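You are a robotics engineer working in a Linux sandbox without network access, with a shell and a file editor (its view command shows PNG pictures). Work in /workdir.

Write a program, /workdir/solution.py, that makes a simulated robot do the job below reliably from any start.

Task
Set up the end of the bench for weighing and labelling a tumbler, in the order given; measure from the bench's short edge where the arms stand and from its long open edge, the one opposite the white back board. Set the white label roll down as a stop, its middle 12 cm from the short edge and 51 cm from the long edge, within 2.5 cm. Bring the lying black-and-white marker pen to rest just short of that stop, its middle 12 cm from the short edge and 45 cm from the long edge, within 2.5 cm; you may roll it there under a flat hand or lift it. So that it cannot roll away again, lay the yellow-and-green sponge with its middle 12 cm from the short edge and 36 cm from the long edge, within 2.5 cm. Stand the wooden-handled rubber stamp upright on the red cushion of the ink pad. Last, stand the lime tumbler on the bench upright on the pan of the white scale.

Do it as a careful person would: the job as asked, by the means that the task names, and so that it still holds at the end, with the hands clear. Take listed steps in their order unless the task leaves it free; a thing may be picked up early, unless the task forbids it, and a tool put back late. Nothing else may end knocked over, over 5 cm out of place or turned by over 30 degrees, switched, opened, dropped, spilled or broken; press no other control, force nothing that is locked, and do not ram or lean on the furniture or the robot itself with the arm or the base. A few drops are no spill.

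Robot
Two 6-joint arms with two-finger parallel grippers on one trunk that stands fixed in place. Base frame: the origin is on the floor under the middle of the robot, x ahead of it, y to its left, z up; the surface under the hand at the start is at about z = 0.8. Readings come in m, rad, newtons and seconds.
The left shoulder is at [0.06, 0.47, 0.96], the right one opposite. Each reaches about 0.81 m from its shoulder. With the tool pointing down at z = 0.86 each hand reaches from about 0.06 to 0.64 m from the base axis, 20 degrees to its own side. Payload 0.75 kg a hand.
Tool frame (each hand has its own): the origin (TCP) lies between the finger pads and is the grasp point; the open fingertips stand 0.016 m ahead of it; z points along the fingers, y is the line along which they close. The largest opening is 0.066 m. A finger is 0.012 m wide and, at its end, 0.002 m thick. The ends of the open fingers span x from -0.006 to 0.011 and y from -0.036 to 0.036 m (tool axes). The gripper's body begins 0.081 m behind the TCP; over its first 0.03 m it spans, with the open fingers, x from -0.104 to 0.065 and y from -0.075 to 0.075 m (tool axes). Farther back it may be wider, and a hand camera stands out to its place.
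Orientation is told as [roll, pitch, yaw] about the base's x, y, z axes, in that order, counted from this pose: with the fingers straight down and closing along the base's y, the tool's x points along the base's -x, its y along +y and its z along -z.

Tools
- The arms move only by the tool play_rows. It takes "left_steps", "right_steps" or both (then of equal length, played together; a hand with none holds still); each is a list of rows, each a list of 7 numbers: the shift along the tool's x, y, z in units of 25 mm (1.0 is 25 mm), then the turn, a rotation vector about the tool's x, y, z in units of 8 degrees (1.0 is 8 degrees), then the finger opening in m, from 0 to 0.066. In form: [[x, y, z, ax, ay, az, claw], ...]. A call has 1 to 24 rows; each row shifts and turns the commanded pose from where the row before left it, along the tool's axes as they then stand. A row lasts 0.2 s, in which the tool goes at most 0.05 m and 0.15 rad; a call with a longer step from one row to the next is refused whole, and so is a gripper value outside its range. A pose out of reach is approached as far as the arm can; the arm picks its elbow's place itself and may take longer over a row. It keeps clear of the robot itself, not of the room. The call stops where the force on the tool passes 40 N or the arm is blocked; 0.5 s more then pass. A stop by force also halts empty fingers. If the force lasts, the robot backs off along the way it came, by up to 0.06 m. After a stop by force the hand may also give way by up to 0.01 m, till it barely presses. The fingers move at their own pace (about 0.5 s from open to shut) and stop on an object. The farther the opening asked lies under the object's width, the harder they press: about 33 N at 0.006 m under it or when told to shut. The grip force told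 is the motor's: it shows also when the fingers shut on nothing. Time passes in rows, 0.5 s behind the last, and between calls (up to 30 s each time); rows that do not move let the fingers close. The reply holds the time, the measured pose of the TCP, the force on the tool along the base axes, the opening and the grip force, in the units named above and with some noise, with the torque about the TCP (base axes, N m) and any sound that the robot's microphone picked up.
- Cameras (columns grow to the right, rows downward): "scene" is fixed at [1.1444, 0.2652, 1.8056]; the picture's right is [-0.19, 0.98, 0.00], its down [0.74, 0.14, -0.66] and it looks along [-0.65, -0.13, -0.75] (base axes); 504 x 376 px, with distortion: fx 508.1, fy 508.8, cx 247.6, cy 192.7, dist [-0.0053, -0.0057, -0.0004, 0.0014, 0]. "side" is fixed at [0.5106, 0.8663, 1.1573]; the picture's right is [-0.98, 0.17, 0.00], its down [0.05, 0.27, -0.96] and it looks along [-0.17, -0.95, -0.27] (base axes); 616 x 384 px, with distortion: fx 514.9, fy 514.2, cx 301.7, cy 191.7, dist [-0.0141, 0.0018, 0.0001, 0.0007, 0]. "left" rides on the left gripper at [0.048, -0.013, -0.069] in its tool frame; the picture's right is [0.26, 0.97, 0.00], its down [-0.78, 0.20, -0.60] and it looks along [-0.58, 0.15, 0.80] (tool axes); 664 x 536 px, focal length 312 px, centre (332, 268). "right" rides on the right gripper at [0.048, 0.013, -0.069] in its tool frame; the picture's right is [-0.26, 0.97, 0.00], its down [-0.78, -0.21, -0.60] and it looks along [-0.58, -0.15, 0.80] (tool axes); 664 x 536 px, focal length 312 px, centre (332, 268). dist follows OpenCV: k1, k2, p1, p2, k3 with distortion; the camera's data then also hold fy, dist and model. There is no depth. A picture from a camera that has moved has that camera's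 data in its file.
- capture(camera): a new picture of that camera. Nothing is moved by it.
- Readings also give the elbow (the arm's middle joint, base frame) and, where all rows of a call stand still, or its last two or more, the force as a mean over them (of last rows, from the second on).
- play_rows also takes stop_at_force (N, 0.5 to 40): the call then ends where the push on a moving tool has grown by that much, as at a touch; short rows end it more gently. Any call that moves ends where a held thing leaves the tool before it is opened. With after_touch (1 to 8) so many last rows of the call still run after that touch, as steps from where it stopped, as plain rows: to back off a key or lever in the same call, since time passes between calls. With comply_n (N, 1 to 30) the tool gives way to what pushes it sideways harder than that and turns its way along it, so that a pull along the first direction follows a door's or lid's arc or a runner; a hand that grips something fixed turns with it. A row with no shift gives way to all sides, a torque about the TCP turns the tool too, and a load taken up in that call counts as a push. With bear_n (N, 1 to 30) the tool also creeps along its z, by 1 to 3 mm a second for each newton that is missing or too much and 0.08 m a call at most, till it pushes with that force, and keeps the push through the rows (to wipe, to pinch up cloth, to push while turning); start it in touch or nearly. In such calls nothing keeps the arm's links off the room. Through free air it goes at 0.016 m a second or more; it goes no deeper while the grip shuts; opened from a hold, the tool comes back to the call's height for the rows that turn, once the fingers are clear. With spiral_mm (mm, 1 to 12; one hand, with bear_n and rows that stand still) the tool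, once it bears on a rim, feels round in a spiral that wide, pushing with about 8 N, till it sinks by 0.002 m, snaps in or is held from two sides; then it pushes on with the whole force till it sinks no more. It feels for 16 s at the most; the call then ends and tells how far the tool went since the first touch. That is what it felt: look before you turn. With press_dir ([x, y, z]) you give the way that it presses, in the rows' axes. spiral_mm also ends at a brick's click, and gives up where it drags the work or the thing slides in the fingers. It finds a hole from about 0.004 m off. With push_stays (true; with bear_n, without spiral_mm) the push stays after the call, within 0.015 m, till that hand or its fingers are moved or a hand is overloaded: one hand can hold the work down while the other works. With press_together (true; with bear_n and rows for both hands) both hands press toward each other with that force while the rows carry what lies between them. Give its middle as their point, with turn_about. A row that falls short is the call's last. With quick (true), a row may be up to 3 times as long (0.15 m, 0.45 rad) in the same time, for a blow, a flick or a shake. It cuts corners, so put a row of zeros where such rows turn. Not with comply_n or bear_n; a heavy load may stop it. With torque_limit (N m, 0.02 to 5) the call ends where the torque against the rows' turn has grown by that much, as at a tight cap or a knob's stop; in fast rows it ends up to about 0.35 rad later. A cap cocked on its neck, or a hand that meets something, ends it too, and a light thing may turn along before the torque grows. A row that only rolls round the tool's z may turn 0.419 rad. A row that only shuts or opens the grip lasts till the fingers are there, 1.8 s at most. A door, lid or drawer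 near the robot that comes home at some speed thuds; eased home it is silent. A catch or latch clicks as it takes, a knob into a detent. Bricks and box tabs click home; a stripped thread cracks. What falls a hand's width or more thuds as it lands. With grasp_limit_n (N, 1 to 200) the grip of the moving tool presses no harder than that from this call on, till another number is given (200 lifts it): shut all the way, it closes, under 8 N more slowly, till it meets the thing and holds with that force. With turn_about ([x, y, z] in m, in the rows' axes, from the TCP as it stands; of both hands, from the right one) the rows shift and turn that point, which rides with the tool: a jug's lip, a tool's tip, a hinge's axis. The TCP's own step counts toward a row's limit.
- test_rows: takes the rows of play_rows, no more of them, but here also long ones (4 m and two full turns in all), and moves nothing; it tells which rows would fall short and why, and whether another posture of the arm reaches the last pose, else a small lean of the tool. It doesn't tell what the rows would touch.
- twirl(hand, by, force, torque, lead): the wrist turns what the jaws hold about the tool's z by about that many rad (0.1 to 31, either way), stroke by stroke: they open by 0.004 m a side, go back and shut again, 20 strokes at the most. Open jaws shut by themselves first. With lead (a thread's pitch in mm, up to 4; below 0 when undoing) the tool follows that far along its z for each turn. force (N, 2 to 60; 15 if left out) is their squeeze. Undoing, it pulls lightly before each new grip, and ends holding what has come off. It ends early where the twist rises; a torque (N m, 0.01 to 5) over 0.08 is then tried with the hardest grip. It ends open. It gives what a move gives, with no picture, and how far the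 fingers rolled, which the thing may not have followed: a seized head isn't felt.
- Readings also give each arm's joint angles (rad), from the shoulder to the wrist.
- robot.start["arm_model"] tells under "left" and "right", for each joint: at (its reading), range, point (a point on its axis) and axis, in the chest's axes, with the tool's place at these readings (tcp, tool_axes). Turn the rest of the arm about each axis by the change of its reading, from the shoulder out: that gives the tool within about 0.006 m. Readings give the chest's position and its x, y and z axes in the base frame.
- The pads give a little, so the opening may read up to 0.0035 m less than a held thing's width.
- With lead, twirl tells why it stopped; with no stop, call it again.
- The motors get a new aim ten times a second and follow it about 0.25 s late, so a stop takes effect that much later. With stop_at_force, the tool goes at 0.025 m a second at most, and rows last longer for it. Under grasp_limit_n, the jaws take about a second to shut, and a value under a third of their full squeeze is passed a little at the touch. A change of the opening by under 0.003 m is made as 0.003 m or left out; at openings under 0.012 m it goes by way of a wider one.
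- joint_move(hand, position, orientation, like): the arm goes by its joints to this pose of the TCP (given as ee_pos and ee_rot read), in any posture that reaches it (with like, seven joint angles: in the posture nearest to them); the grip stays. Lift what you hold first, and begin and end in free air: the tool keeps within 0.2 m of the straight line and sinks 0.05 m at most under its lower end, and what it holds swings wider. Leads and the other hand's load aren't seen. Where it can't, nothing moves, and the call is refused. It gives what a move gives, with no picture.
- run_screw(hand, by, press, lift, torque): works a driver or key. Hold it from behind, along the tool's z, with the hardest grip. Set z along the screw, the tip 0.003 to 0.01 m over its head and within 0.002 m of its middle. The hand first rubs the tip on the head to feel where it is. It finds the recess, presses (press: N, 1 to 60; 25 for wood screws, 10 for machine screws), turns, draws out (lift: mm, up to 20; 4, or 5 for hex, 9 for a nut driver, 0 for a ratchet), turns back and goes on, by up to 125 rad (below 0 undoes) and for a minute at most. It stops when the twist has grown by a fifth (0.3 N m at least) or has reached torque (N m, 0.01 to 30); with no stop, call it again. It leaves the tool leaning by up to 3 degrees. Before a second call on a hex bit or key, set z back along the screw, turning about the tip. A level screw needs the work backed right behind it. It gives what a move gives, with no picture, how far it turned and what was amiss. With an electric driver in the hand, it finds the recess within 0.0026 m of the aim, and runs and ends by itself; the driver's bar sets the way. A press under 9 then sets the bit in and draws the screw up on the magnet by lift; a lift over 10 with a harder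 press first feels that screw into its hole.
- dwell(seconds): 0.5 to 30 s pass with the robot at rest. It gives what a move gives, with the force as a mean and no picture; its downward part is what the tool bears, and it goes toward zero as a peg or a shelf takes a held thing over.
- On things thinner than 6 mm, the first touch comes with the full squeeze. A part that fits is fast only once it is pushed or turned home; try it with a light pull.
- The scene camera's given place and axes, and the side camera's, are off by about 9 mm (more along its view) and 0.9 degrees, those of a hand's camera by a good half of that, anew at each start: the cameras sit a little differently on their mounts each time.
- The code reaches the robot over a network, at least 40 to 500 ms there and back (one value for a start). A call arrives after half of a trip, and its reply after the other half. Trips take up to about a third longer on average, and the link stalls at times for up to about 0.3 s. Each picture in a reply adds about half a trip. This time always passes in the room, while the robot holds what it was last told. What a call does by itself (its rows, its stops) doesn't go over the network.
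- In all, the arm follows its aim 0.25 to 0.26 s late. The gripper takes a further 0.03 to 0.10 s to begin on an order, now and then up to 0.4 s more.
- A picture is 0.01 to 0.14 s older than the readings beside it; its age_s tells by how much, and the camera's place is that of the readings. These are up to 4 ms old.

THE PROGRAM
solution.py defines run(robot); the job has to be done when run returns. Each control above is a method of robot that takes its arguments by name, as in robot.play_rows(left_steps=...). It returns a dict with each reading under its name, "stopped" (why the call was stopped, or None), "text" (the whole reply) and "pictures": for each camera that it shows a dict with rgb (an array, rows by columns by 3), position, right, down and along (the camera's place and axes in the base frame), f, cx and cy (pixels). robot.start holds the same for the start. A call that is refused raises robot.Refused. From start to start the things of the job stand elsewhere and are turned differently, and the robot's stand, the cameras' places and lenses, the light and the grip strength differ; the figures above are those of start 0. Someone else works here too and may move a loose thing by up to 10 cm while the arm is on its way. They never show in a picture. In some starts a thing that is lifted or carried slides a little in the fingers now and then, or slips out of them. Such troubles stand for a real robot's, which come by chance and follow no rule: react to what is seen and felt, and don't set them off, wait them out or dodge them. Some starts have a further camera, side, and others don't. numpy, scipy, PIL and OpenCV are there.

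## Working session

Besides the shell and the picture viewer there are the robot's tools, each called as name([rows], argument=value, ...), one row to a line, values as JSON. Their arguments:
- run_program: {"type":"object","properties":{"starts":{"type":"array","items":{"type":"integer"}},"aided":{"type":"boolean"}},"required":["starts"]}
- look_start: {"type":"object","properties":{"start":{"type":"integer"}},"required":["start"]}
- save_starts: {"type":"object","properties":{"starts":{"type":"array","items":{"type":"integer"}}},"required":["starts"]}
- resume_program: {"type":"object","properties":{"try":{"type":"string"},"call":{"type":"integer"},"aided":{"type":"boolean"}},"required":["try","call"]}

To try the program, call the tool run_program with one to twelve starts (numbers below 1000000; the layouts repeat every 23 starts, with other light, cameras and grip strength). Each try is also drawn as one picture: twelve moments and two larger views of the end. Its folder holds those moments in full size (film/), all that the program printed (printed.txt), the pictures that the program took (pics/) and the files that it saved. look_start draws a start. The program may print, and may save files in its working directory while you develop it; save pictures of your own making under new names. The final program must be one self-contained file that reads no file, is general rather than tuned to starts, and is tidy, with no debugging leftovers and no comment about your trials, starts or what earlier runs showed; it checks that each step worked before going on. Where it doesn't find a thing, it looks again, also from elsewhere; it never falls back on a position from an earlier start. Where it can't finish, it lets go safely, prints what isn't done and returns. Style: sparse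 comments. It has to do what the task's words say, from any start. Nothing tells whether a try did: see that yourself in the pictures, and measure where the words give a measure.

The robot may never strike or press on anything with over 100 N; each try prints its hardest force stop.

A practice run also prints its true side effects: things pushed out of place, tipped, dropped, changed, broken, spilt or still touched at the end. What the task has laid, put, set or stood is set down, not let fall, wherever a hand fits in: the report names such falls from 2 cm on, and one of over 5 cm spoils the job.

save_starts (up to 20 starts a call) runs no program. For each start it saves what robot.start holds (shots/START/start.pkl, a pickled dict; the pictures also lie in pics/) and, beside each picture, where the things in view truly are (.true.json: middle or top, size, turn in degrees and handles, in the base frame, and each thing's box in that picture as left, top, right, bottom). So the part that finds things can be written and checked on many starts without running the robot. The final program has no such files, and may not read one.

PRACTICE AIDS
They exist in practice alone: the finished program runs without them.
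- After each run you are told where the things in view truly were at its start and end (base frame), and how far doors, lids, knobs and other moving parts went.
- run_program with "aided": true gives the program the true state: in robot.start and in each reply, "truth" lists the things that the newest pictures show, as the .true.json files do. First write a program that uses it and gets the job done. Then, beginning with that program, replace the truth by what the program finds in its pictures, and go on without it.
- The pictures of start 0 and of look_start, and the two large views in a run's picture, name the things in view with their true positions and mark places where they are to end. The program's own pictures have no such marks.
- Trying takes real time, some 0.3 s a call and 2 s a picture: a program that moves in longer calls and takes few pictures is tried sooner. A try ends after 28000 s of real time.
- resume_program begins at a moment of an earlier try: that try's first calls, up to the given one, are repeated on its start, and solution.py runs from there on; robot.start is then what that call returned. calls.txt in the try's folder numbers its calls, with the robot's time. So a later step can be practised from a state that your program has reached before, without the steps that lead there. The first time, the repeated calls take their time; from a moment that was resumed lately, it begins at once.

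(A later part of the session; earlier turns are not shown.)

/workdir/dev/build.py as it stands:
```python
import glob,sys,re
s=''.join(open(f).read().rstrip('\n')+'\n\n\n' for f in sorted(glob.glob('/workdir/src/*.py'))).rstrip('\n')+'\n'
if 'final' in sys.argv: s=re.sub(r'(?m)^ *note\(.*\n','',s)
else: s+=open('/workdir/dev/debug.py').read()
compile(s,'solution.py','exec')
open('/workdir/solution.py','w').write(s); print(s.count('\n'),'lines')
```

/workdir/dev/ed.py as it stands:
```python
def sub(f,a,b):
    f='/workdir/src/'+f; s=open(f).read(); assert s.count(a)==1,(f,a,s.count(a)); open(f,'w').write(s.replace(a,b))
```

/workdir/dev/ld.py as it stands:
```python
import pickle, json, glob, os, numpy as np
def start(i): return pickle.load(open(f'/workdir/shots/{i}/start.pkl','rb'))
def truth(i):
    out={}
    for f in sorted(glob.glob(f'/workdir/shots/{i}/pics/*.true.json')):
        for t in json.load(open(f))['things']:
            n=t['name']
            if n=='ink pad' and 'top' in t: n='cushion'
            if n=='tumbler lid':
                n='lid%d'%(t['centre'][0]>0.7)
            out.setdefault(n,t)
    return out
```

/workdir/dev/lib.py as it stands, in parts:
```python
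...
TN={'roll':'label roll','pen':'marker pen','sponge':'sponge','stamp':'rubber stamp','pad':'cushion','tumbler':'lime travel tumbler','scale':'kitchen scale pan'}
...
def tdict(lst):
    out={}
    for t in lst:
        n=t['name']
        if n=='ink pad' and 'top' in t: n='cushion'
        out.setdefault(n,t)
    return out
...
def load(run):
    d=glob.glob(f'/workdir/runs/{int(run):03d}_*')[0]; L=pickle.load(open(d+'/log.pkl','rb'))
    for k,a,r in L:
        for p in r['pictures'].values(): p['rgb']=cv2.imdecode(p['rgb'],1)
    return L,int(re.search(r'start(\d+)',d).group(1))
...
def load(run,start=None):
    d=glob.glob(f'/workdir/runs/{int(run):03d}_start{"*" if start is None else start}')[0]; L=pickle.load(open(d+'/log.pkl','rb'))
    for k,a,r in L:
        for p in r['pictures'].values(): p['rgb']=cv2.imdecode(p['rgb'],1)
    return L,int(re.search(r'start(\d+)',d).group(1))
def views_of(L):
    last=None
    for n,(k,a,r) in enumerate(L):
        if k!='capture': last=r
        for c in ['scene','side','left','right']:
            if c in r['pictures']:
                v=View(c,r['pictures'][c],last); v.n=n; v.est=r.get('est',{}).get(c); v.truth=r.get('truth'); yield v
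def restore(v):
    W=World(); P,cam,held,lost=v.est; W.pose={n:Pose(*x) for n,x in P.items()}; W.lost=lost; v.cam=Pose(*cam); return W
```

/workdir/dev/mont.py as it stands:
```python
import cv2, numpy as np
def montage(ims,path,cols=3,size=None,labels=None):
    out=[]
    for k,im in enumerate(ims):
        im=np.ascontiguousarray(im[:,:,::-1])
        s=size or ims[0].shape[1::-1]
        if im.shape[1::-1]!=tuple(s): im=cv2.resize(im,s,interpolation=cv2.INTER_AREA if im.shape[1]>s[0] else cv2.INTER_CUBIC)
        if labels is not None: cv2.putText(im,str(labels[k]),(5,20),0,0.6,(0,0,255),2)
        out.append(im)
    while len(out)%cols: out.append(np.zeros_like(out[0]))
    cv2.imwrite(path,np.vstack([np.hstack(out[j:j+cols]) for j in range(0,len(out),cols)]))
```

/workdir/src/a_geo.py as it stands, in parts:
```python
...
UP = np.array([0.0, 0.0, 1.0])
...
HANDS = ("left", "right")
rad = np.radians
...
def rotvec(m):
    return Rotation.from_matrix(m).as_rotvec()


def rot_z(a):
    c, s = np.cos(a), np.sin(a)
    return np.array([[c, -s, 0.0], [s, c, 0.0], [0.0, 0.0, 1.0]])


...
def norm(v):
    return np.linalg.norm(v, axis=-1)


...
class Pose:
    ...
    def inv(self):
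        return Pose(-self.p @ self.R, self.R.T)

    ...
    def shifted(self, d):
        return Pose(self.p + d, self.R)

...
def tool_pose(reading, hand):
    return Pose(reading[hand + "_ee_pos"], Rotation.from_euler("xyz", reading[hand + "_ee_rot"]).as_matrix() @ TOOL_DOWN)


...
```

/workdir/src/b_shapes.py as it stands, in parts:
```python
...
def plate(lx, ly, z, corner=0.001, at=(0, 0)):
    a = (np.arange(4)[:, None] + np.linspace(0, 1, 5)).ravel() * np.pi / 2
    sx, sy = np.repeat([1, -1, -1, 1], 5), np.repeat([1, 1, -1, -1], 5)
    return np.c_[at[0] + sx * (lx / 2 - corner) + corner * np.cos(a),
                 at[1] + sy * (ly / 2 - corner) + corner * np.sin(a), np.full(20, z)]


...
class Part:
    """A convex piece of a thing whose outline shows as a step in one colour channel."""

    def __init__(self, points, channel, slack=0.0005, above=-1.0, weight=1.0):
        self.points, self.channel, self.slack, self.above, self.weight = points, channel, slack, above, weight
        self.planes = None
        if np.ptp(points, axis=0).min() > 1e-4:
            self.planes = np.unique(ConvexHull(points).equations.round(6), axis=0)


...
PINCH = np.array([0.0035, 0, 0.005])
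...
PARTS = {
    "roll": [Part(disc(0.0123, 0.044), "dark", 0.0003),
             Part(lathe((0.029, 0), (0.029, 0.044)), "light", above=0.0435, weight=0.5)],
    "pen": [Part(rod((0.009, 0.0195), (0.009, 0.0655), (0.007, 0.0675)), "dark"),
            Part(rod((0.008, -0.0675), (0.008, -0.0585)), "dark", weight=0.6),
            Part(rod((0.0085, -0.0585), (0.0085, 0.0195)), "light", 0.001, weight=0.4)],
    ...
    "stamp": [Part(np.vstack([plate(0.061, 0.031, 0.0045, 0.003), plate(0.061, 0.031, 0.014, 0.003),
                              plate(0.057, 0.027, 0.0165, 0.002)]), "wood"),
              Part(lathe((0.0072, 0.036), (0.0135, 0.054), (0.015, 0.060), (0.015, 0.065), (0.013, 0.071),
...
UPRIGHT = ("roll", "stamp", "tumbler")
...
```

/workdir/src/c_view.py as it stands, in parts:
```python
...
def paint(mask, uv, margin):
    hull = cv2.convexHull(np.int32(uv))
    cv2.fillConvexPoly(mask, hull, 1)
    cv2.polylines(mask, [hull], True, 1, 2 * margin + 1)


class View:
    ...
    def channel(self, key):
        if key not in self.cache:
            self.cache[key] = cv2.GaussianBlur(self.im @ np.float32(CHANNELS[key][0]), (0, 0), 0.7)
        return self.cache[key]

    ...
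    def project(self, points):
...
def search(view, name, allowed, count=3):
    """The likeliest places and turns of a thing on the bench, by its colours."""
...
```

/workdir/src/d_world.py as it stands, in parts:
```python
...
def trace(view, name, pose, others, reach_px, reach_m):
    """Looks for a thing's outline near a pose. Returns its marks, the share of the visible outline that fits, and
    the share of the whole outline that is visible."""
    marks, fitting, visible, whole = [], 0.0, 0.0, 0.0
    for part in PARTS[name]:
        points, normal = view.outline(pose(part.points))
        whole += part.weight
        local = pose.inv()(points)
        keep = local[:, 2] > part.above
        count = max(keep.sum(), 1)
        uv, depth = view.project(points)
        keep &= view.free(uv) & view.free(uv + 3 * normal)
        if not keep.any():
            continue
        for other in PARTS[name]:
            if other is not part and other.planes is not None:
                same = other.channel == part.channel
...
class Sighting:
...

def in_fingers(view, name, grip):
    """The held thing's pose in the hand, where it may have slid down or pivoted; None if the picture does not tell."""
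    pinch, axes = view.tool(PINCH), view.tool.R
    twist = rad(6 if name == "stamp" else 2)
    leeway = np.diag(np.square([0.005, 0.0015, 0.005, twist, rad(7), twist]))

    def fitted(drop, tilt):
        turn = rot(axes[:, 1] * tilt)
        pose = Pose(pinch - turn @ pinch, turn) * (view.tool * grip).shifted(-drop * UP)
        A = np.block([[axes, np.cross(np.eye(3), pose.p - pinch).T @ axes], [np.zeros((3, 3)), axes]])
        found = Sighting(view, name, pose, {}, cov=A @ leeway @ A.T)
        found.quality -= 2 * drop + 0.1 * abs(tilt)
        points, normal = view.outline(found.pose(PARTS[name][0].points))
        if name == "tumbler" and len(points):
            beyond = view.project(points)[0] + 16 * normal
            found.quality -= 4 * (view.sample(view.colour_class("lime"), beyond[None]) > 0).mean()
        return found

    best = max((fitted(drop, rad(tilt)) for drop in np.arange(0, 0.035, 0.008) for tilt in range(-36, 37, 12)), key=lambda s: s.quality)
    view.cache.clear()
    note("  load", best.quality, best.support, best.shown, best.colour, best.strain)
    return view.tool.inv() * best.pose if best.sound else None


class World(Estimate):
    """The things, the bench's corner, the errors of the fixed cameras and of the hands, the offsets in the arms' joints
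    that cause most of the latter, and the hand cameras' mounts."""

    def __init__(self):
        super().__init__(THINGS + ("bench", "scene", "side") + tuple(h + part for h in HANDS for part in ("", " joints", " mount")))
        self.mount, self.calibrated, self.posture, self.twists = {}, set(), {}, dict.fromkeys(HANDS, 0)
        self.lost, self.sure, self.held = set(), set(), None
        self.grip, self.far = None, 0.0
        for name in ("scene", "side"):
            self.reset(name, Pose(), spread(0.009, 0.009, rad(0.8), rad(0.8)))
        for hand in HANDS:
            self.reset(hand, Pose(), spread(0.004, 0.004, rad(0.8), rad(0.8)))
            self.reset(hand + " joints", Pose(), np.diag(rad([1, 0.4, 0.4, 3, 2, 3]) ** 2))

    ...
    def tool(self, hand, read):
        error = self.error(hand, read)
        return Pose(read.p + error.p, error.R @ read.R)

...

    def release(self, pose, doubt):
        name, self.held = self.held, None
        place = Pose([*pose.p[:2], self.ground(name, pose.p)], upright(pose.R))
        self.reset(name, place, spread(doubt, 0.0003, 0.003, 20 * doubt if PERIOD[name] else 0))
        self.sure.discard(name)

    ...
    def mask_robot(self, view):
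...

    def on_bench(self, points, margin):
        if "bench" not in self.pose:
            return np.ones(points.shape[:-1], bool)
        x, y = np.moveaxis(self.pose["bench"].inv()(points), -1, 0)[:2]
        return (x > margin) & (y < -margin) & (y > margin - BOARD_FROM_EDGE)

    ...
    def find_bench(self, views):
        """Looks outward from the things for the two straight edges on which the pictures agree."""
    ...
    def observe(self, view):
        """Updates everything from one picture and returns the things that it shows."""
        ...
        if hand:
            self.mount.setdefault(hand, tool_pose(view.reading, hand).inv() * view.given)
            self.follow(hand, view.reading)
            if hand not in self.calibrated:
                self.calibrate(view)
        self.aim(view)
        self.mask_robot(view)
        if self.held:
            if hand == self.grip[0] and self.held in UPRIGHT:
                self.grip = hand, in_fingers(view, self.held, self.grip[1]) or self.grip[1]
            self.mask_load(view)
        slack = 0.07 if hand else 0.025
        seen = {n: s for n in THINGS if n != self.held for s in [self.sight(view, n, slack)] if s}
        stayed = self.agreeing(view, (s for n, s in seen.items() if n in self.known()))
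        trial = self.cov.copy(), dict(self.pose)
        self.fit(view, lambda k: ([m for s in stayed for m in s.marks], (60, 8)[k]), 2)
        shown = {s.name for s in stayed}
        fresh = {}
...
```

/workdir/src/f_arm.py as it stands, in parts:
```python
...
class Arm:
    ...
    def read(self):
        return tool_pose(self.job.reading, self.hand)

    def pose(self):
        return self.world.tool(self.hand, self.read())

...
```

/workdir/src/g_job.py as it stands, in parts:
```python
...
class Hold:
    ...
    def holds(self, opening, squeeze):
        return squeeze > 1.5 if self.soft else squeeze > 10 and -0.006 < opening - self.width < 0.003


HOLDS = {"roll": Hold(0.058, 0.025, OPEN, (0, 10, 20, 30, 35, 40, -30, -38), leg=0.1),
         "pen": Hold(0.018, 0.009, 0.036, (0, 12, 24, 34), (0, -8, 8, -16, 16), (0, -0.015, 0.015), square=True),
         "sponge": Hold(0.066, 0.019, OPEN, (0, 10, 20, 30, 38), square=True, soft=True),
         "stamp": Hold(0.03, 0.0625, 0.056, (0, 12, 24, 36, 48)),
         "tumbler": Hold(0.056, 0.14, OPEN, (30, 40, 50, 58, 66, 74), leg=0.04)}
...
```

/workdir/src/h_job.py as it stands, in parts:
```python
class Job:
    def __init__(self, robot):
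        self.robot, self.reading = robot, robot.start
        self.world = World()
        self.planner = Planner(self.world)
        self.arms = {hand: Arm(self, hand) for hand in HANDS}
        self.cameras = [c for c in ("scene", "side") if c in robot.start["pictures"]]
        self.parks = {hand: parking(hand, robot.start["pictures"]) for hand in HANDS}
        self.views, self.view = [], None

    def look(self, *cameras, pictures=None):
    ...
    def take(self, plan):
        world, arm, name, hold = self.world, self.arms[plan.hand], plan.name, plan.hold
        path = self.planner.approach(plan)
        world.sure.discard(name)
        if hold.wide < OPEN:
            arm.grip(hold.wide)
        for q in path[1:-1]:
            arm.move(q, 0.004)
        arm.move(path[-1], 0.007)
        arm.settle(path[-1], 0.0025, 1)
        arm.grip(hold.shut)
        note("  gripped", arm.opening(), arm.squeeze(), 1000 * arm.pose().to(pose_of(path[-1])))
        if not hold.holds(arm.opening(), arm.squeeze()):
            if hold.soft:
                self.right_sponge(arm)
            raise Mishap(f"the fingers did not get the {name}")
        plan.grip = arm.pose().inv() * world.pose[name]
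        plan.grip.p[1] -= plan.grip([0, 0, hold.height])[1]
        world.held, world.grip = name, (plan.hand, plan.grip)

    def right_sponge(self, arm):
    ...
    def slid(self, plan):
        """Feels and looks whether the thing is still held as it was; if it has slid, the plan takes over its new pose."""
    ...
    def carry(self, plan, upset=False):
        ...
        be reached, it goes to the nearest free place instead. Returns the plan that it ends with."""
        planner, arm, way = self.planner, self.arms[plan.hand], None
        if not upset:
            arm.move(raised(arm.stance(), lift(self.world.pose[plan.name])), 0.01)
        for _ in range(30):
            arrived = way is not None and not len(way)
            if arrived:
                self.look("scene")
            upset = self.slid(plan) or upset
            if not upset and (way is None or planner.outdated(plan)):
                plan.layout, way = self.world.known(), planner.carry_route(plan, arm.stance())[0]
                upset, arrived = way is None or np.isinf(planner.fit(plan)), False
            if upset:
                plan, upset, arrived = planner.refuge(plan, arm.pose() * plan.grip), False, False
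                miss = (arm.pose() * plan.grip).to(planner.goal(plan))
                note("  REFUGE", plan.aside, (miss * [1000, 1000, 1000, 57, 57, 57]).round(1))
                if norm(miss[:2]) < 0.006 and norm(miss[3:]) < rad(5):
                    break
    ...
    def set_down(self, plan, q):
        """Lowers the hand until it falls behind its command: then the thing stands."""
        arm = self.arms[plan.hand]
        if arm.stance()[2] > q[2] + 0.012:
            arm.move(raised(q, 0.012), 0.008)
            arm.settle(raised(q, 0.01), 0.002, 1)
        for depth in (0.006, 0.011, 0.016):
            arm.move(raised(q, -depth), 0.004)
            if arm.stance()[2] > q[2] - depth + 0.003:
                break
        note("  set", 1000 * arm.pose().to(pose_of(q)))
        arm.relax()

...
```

View /workdir/dev/a.png

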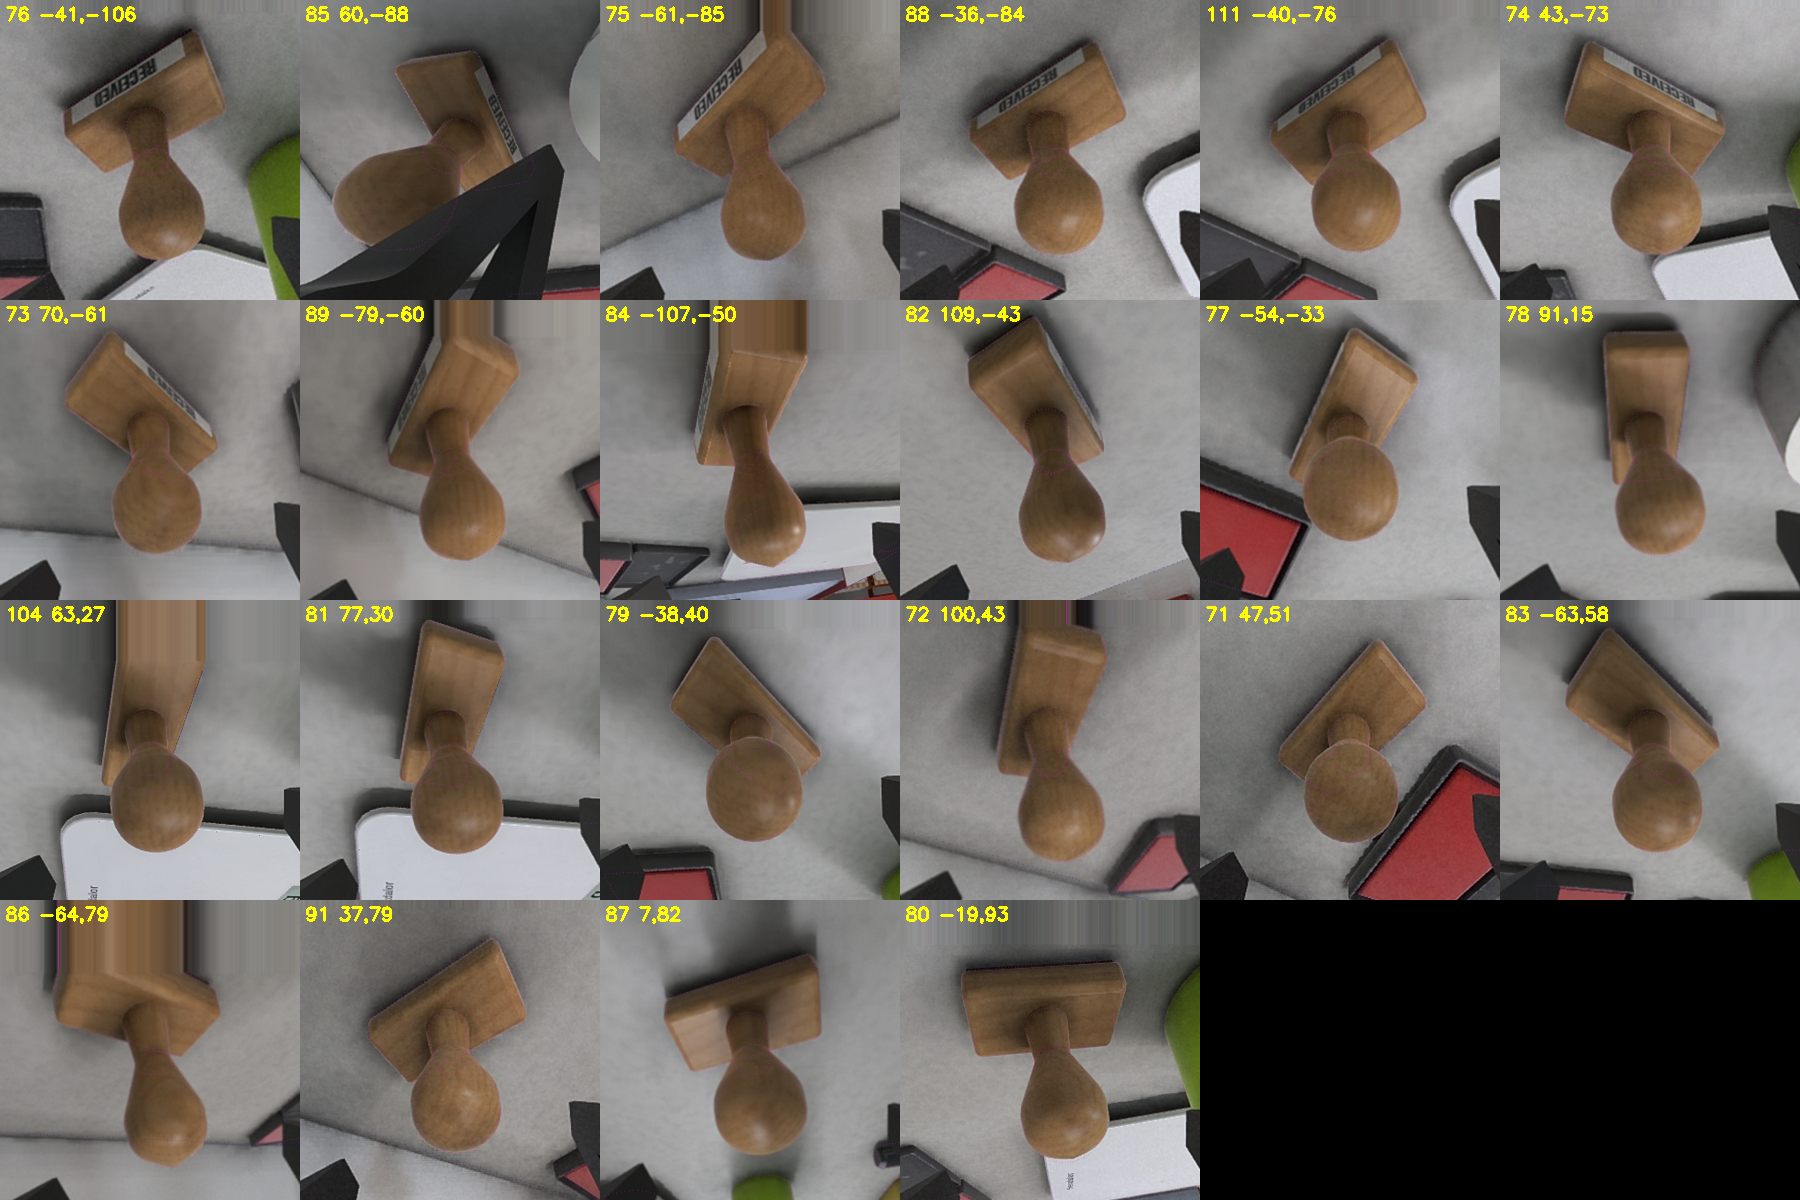

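```bash
cd /workdir && export OMP_NUM_THREADS=1 OPENBLAS_NUM_THREADS=1 && python - <<'E'
exec(open('dev/ed.py').read())
sub('b_shapes.py','''    """A convex piece of a thing whose outline shows as a step in one colour channel."""

    def __init__(self, points, channel, slack=0.0005, above=-1.0, weight=1.0):
        self.points, self.channel, self.slack, self.above, self.weight = points, channel, slack, above, weight
''','''    """A convex piece of a thing whose outline shows as a step in one colour channel, wherever `clear` holds."""

    def __init__(self, points, channel, slack=0.0005, clear=lambda x, y, z: z > -1, weight=1.0):
        self.points, self.channel, self.slack, self.clear, self.weight = points, channel, slack, clear, weight
''')
sub('b_shapes.py','''"light", above=0.0435, weight=0.5)''','''"light", clear=lambda x, y, z: z > 0.0435, weight=0.5)''')
sub('b_shapes.py','''                              plate(0.057, 0.027, 0.0165, 0.002)]), "wood"),''','''                              plate(0.057, 0.027, 0.0165, 0.002)]), "wood", clear=lambda x, y, z: (z > 0.01) | (abs(x) > 0.028)),''')
sub('d_world.py','''keep = local[:, 2] > part.above''','''keep = part.clear(*local.T)''')
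E
grep -n "above" src/*.py
cat > dev/t37.py <<'E'
# replays the estimator on logged runs; reports what in_fingers says about held things
exec(open('/workdir/dev/lib.py').read())
def note(*a): pass
variant=sys.argv[1]
if variant=='old': PARTS['stamp'][0].clear=lambda x,y,z: z>-1
out=[]
for run in sys.argv[2:]:
  for d in sorted(glob.glob(f'/workdir/runs/{int(run):03d}_*')):
    st=re.search(r'start(\d+)',d).group(1); L,i=load(run,st); W=World(); views=[]; T={}; lastn=0; grip=None
    if run=='28': pass
    for v in views_of(L):
        T.update(tdict(v.truth or []))
        if v.est is None: continue
        held=v.est[2]
        if 'bench' in v.est[0] and 'bench' not in W.pose: W.find_bench(views)
        def reading(test):
            return [r for k,a,r in L[lastn:v.n] if k=='play_rows' and test(a,r)]
        if W.held and not held:
            h=W.grip[0]; rs=reading(lambda a,r: r[h+'_gripper_force']>1.5) or [v.reading]
            W.release(W.tool(h,tool_pose(rs[-1],h))*grip,0.005)
        if held and not W.held:
            h=v.name; rs=reading(lambda a,r: r[h+'_gripper_force']>1.5)
            grip=W.tool(h,tool_pose(rs[0],h)).inv()*W.pose[held]; grip.p[1]-=grip([0,0,HOLDS[held].height])[1]
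            W.held,W.grip=held,(h,grip); W.sure.discard(held); first=True
            if held=='stamp':
                e=rot_z(np.radians(T['rubber stamp']['yaw'])).T@(-tool_pose(rs[0],h).R[:,0]*0.05-tool_pose(rs[0],h).R[:,2]*0.07); label=e[1]<-0.02
            else: label=False
        W.observe(v); lastn=v.n
        if 'bench' not in W.pose: views.append(v)
        if W.held in UPRIGHT and v.name==W.grip[0]:
            c=W.grip[1]*grip.inv(); m=1000*(c(PINCH)-PINCH); a=np.degrees(rotvec(c.R))
            out.append((W.held,int(run),int(st),v.n,first,bool(label),*m.round(1),*a.round(1),T[TN[W.held]].get('tilt'))); first=False
            if norm(m)>6 or norm(a)>6.5: grip=W.grip[1]
    pickle.dump(out,open(f'/workdir/dev/r_{variant}.pkl','wb'))
E
(python dev/t37.py old 30 27 28 > dev/o1.txt 2>&1 & python dev/t37.py new 30 27 28 > dev/o2.txt 2>&1; wait); cat dev/o1.txt dev/o2.txt
cat > dev/t38.py <<'E'
import pickle,sys,numpy as np
np.set_printoptions(precision=1,suppress=True,linewidth=160)
for v in sys.argv[1:]:
    R=pickle.load(open(f'/workdir/dev/r_{v}.pkl','rb')); print(v)
    for name,lab in (('stamp',True),('stamp',False),('tumbler',False),('roll',False)):
        A=np.array([r[6:12] for r in R if r[0]==name and r[5]==lab],float)
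        if len(A): print(' ',name,lab,len(A),'median',np.median(A,0),'90%',np.percentile(np.abs(A),90,axis=0))
    for r in R:
        if np.linalg.norm(r[6:9])>6 or np.linalg.norm(r[9:12])>6.5: print('    ',*r)
E
python dev/t38.py old new
```

```text
src/e_plan.py:66:        above = z - top
src/e_plan.py:67:        gap = np.sqrt(np.maximum(side, 0) ** 2 + np.maximum(above, 0) ** 2) + np.minimum(np.maximum(side, above), 0)
src/g_job.py:44:    for aside, above, roll in steps:
src/g_job.py:46:        step[..., :3] = origin + aside * out + above * UP - turned(step) @ tip
src/h_job.py:142:        """Carries the thing to above its place in legs, watching it and the place. If it slides, or the place cannot
old
  stamp True 4 median [ 2.   0.5 -2.5  0.3 -2.5 -0.7] 90% [2.6 0.8 2.7 0.7 2.9 1.2]
  stamp False 56 median [ 0.8  0.2 -1.   0.2 -2.2 -0.3] 90% [1.9 0.6 4.8 1.9 5.1 3.5]
  tumbler False 124 median [-0.3  0.   0.4  0.  -0.3  0. ] 90% [1.6 0.4 1.9 0.3 0.9 0.4]
  roll False 61 median [ 0.1  0.1 -0.2  0.1 -0.1  0. ] 90% [0.9 0.2 0.8 0.6 1.8 0.3]
     stamp 30 111 142 False False 2.4 0.6 -2.0 -1.3 -8.6 -0.2 1
     stamp 30 111 170 True False 2.1 0.5 -8.1 -0.1 -6.7 -0.3 0
     stamp 30 111 196 True False 1.6 0.3 -6.8 1.3 0.2 -0.4 0
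     stamp 30 111 218 True False 1.0 0.4 -4.4 1.0 -7.1 5.1 0
     stamp 30 111 242 True False 1.5 0.4 -6.1 1.2 0.4 -0.5 0
     stamp 30 111 264 True False 2.2 0.2 -6.4 -0.1 -3.9 -0.2 0
     stamp 30 111 312 True False 1.3 0.6 -6.4 -0.3 -4.8 0.0 0
     stamp 27 82 35 False False 1.6 0.9 -2.4 2.5 -7.2 -4.1 8
     stamp 28 85 98 True False 0.8 0.5 -0.1 4.2 -3.1 6.1 2
     tumbler 28 87 127 False False 5.8 0.1 5.6 0.2 -0.1 -0.2 0
     tumbler 28 87 155 False False 5.7 -0.1 5.6 0.2 -0.3 -0.3 0
     tumbler 28 88 115 True False 18.6 0.2 16.2 0.2 -0.4 -0.1 0
     stamp 28 89 97 True False -0.3 -0.3 1.5 -2.9 -5.8 0.5 0
     tumbler 28 91 123 False False 3.5 -0.2 1.4 -0.4 -6.6 0.6 1
new
  stamp True 4 median [ 2.1  0.6 -2.5  0.2 -2.6 -0.5] 90% [2.6 0.8 3.  0.7 2.9 1.3]
  stamp False 56 median [ 0.8  0.4 -1.5  0.2 -2.4 -0.4] 90% [2.  0.7 2.7 1.1 3.2 1.7]
  tumbler False 124 median [-0.3  0.   0.4  0.  -0.3  0. ] 90% [1.8 0.4 2.4 0.3 0.9 0.4]
  roll False 61 median [ 0.2  0.1 -0.3  0.2 -0.1  0. ] 90% [0.9 0.2 0.7 0.6 1.9 0.4]
     tumbler 27 79 132 True False 5.8 0.2 4.7 0.1 -0.7 -0.1 0
     tumbler 28 87 127 False False 5.9 0.1 5.5 0.2 -0.0 -0.2 0
     tumbler 28 87 155 False False 5.8 -0.1 5.6 0.2 -0.2 -0.2 0
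     tumbler 28 88 115 True False 18.7 0.2 16.3 0.2 -0.4 -0.1 0
```

```bash
cd /workdir && export OMP_NUM_THREADS=1 OPENBLAS_NUM_THREADS=1 && cat > dev/t39.py <<'E'
# true motion of held things relative to the read hand pose, per call; lists real slides
exec(open('/workdir/dev/lib.py').read())
for d in sorted(glob.glob('/workdir/runs/0[12]*_start*'))+sorted(glob.glob('/workdir/runs/030_start*')):
    try: L=pickle.load(open(d+'/log.pkl','rb')); N=open(d+'/notes.txt').read().split('\n')
    except Exception: continue
    if not L[0][2].get('truth'): continue
    prev={}
    for n,(k,a,r) in enumerate(L):
        if k=='capture': continue
        T=tdict(r.get('truth') or [])
        for h in HANDS:
            for name in UPRIGHT:
                t=T.get(TN[name])
                if t is None or r[h+'_gripper_force']<10: prev.pop((h,name),None); continue
                rel=tool_pose(r,h).inv()(t['centre'])
                if norm(rel)>0.075: continue
                if (h,name) in prev and norm(rel-prev[h,name][0])>0.006 and t['centre'][2]>{'roll':0.83,'stamp':0.858,'tumbler':0.92}[name]:
                    nxt=next((l for l in N if l.strip() and int(l.split()[0])>=n and ' held ' in l),'') if N else ''
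                    print(d[-13:],n,name,(1000*(rel-prev[h,name][0])).round(),'tilt',t.get('tilt'),'stop',(r.get('stopped') or L[n-1][2].get('stopped') or '')[:22],'|',nxt.strip()[-50:])
                prev[h,name]=(rel,)
E
python dev/t39.py 2>&1 | tail -50
```

```text
s/013_start30 30 roll [-4. -1.  6.] tilt 1 stop  | held 0.0566 24.5 [-2.2, 0.1, 5.4] [0.4, -2.4, 0.3]
s/013_start36 133 stamp [-5. -1. -8.] tilt 3 stop  | ld 0.0296 32.4 [-0.6, -0.1, 0.3] [0.4, -1.1, -1.7]
s/021_start27 110 stamp [ 2. -2.  7.] tilt 2 stop  | eld 0.0297 27.1 [-0.7, 0.5, -1.7] [2.5, -2.7, 2.7]
s/022_start46 133 tumbler [-2.  6.  1.] tilt 1 stop  | d 0.0554 20.6 [-1.4, -0.2, -1.2] [0.3, -0.7, -0.3]
s/023_start59 102 stamp [-4. -0. -8.] tilt 3 stop  | eld 0.0289 28.7 [-0.8, 0.4, -2.0] [0.4, -3.0, 1.3]
s/027_start73 106 stamp [ 4. -3.  8.] tilt 1 stop  | held 0.0299 32.9 [1.7, 0.8, -1.1] [3.5, -3.5, 2.0]
s/027_start78 125 tumbler [-6. -0. -1.] tilt 0 stop  | eld 0.0537 28.0 [-0.9, 0.4, -0.1] [0.2, 0.0, -0.3]
s/027_start82 165 stamp [-6.  5. -6.] tilt 3 stop  | held 0.029 32.2 [0.4, 0.4, -2.3] [-0.0, -2.1, 1.5]
```

```bash
cd /workdir && export OMP_NUM_THREADS=1 OPENBLAS_NUM_THREADS=1 && cat > dev/t40.py <<'E'
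# quality landscape of in_fingers for the tumbler, with true and with pretended drops
exec(open('/workdir/dev/lib.py').read())
def note(*a): pass
import inspect
src=open('/workdir/src/d_world.py').read(); src=src[src.index('def in_fingers'):src.index('class World')]
src=src.replace('found.quality -= 2 * drop + 0.1 * abs(tilt)','found.key=(drop,tilt)')
src=src[:src.index('    best = max(')]+'''    R=[fitted(drop, rad(tilt)) for drop in np.arange(0, 0.035, 0.008) for tilt in range(-36, 37, 12)]
    out=[]
    for s in R:
        c=(view.tool.inv()*s.pose)*grip.inv(); out.append((*s.key,s.quality,s.sound,*(view.tool.R@(c(PINCH)-PINCH)),np.degrees(norm(rotvec(c.R))),s.support,s.shown,s.colour))
    return np.array(out,float)
'''
exec(src)
out=[]
for run in sys.argv[2:]:
  for d in sorted(glob.glob(f'/workdir/runs/{int(run):03d}_*')):
    st=re.search(r'start(\d+)',d).group(1); L,i=load(run,st); prev=None; cur=None; lastn=0
    for v in views_of(L):
        if v.est is None: continue
        W=restore(v); held=v.est[2]
        if not held: prev=W; cur=None; lastn=v.n; continue
        if held!='tumbler' or v.name not in HANDS: continue
        h=v.name; e=W.pose[h]; r=tool_pose(v.reading,h); v.tool=Pose(r.p+e.p,e.R@r.R)
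        if cur!=held:
            r0=tool_pose([r for k,a,r in L[lastn:v.n] if k=='play_rows' and r[h+'_gripper_force']>1.5][0],h); e0=prev.pose[h]
            cur=held; grip=Pose(r0.p+e0.p,e0.R@r0.R).inv()*prev.pose[held]; grip.p[1]-=grip([0,0,HOLDS[held].height])[1]
        W.mask_robot(v)
        out.append((run,st,v.n,[in_fingers(v,held,v.tool.inv()*(v.tool*grip).shifted(dz*UP)) for dz in (0,0.02)]))
pickle.dump(out,open(sys.argv[1],'wb'))
E
(python dev/t40.py dev/q1.pkl 27 30 & python dev/t40.py dev/q2.pkl 28 ; wait); python - <<'E'
import pickle,numpy as np
R=pickle.load(open('/workdir/dev/q1.pkl','rb'))+pickle.load(open('/workdir/dev/q2.pkl','rb')); print(len(R))
for kd,kt in ((2,.1),(4,.1),(6,.1),(6,.2),(10,.2),(10,.4),(15,.4)):
    fp=[];det=0
    for run,st,n,(A,B) in R:
        a=A[np.argmax(A[:,2]-kd*A[:,0]-kt*abs(A[:,1]))]; b=B[np.argmax(B[:,2]-kd*B[:,0]-kt*abs(B[:,1]))]
        if a[3] and (np.linalg.norm(a[4:7])>0.006 or a[7]>6.5): fp.append((st,n,round(a[6]*1000),round(a[7])))
        det+=b[3] and abs(b[6]+0.02)<0.007
    print(kd,kt,'detected',det,'false',fp)
E
```

```text
124
2 0.1 detected 73.0 false [('80', 152, -7, 1), ('104', 127, -8, 0), ('86', 131, -8, 1), ('86', 135, -8, 0), ('87', 127, -8, 1), ('88', 115, -25, 1)]
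4 0.1 detected 61.0 false [('80', 152, -7, 1), ('86', 131, -8, 1), ('86', 135, -8, 0), ('87', 127, -8, 1), ('88', 115, -25, 1)]
6 0.1 detected 55.0 false [('88', 115, -25, 1)]
6 0.2 detected 55.0 false [('80', 152, -7, 1), ('104', 127, -8, 0), ('87', 127, -8, 1), ('88', 115, -25, 1)]
10 0.2 detected 42.0 false [('88', 115, -25, 1)]
10 0.4 detected 42.0 false [('80', 152, -7, 1), ('104', 127, -8, 0), ('88', 115, -25, 1)]
15 0.4 detected 22.0 false [('88', 115, -25, 1)]
```

```bash
cd /workdir && export OMP_NUM_THREADS=1 OPENBLAS_NUM_THREADS=1 && python - <<'E'
exec(open('dev/ed.py').read())
sub('d_world.py','''        self.grip, self.far = None, 0.0
''','''        self.grip, self.texture, self.far = None, None, 0.0
''')
sub('d_world.py','''    def release(self, pose, doubt):
''','''    def hold(self, name, hand, grip):
        self.held, self.grip, self.texture = name, (hand, grip), None

    def release(self, pose, doubt):
''')
sub('d_world.py','''    def on_bench(self, points, margin):
''','''    def stirred(self, view):
        """Whether the held thing looks different from how it did in the hand's picture before."""
        level, inside = np.log(view.im[:, :, 1] + 0.05), np.zeros_like(view.blocked)
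        before, self.texture = self.texture, cv2.GaussianBlur(level, (0, 0), 1.5) - cv2.GaussianBlur(level, (0, 0), 4)
        for part in PARTS[self.held]:
            uv, depth = view.project((view.tool * self.grip[1])(part.points))
            if (depth > 0.01).sum() > 2:
                paint(inside, uv[depth > 0.01], 0)
        inside = cv2.erode(inside & (1 - view.blocked), np.ones((21, 21), np.uint8)) > 0
        note("  stirred", before is not None and 100 * (np.abs(self.texture - before)[inside] > 0.1).mean(), inside.sum())
        return before is not None and (np.abs(self.texture - before)[inside] > 0.1).sum() >= 0.004 * inside.sum()

    def on_bench(self, points, margin):
''')
sub('d_world.py','''            if hand == self.grip[0] and self.held in UPRIGHT:
''','''            if hand == self.grip[0] and self.held in UPRIGHT and self.stirred(view):
''')
sub('h_job.py','''        world.held, world.grip = name, (plan.hand, plan.grip)
''','''        world.hold(name, plan.hand, plan.grip)
        if name in UPRIGHT:
            self.look(plan.hand)
''')
sub('h_job.py','''            upset = self.slid(plan) or upset
''','''            if self.slid(plan):
                self.slides.append(plan.name)
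                upset, way = upset or self.slides.count(plan.name) < 3, None
''')
sub('h_job.py','''        self.views, self.view = [], None
''','''        self.views, self.view, self.slides = [], None, []
''')
sub('h_job.py','''        """Carries the thing to above its place in legs, watching it and the place. If it slides, or the place cannot
        be reached, it goes to the nearest free place instead. Returns the plan that it ends with."""''','''        """Carries the thing to above its place in legs, watching it and the place. If the place cannot be reached, and
        the first two times that it slides, it goes to the nearest free place instead. Returns the plan that it ends with."""''')
sub('h_job.py','''        for depth in (0.006, 0.011, 0.016):
''','''        for depth in np.arange(0.006, 0.032, 0.005):
''')
E
python dev/build.py; grep -h "  set " runs/02[2378]_*/notes.txt | python -c "
import sys,re,numpy as np
z=np.array([float(l.split('[')[1].split(',')[2]) for l in sys.stdin]); print(len(z),np.percentile(z,[0,1,5,25,50,75,95,99,100]).round(1))"
```

```text
1800 lines
213 [-5.6 -3.4 -2.1 -0.9 -0.1  0.9  2.6  7.4  9.6]
```

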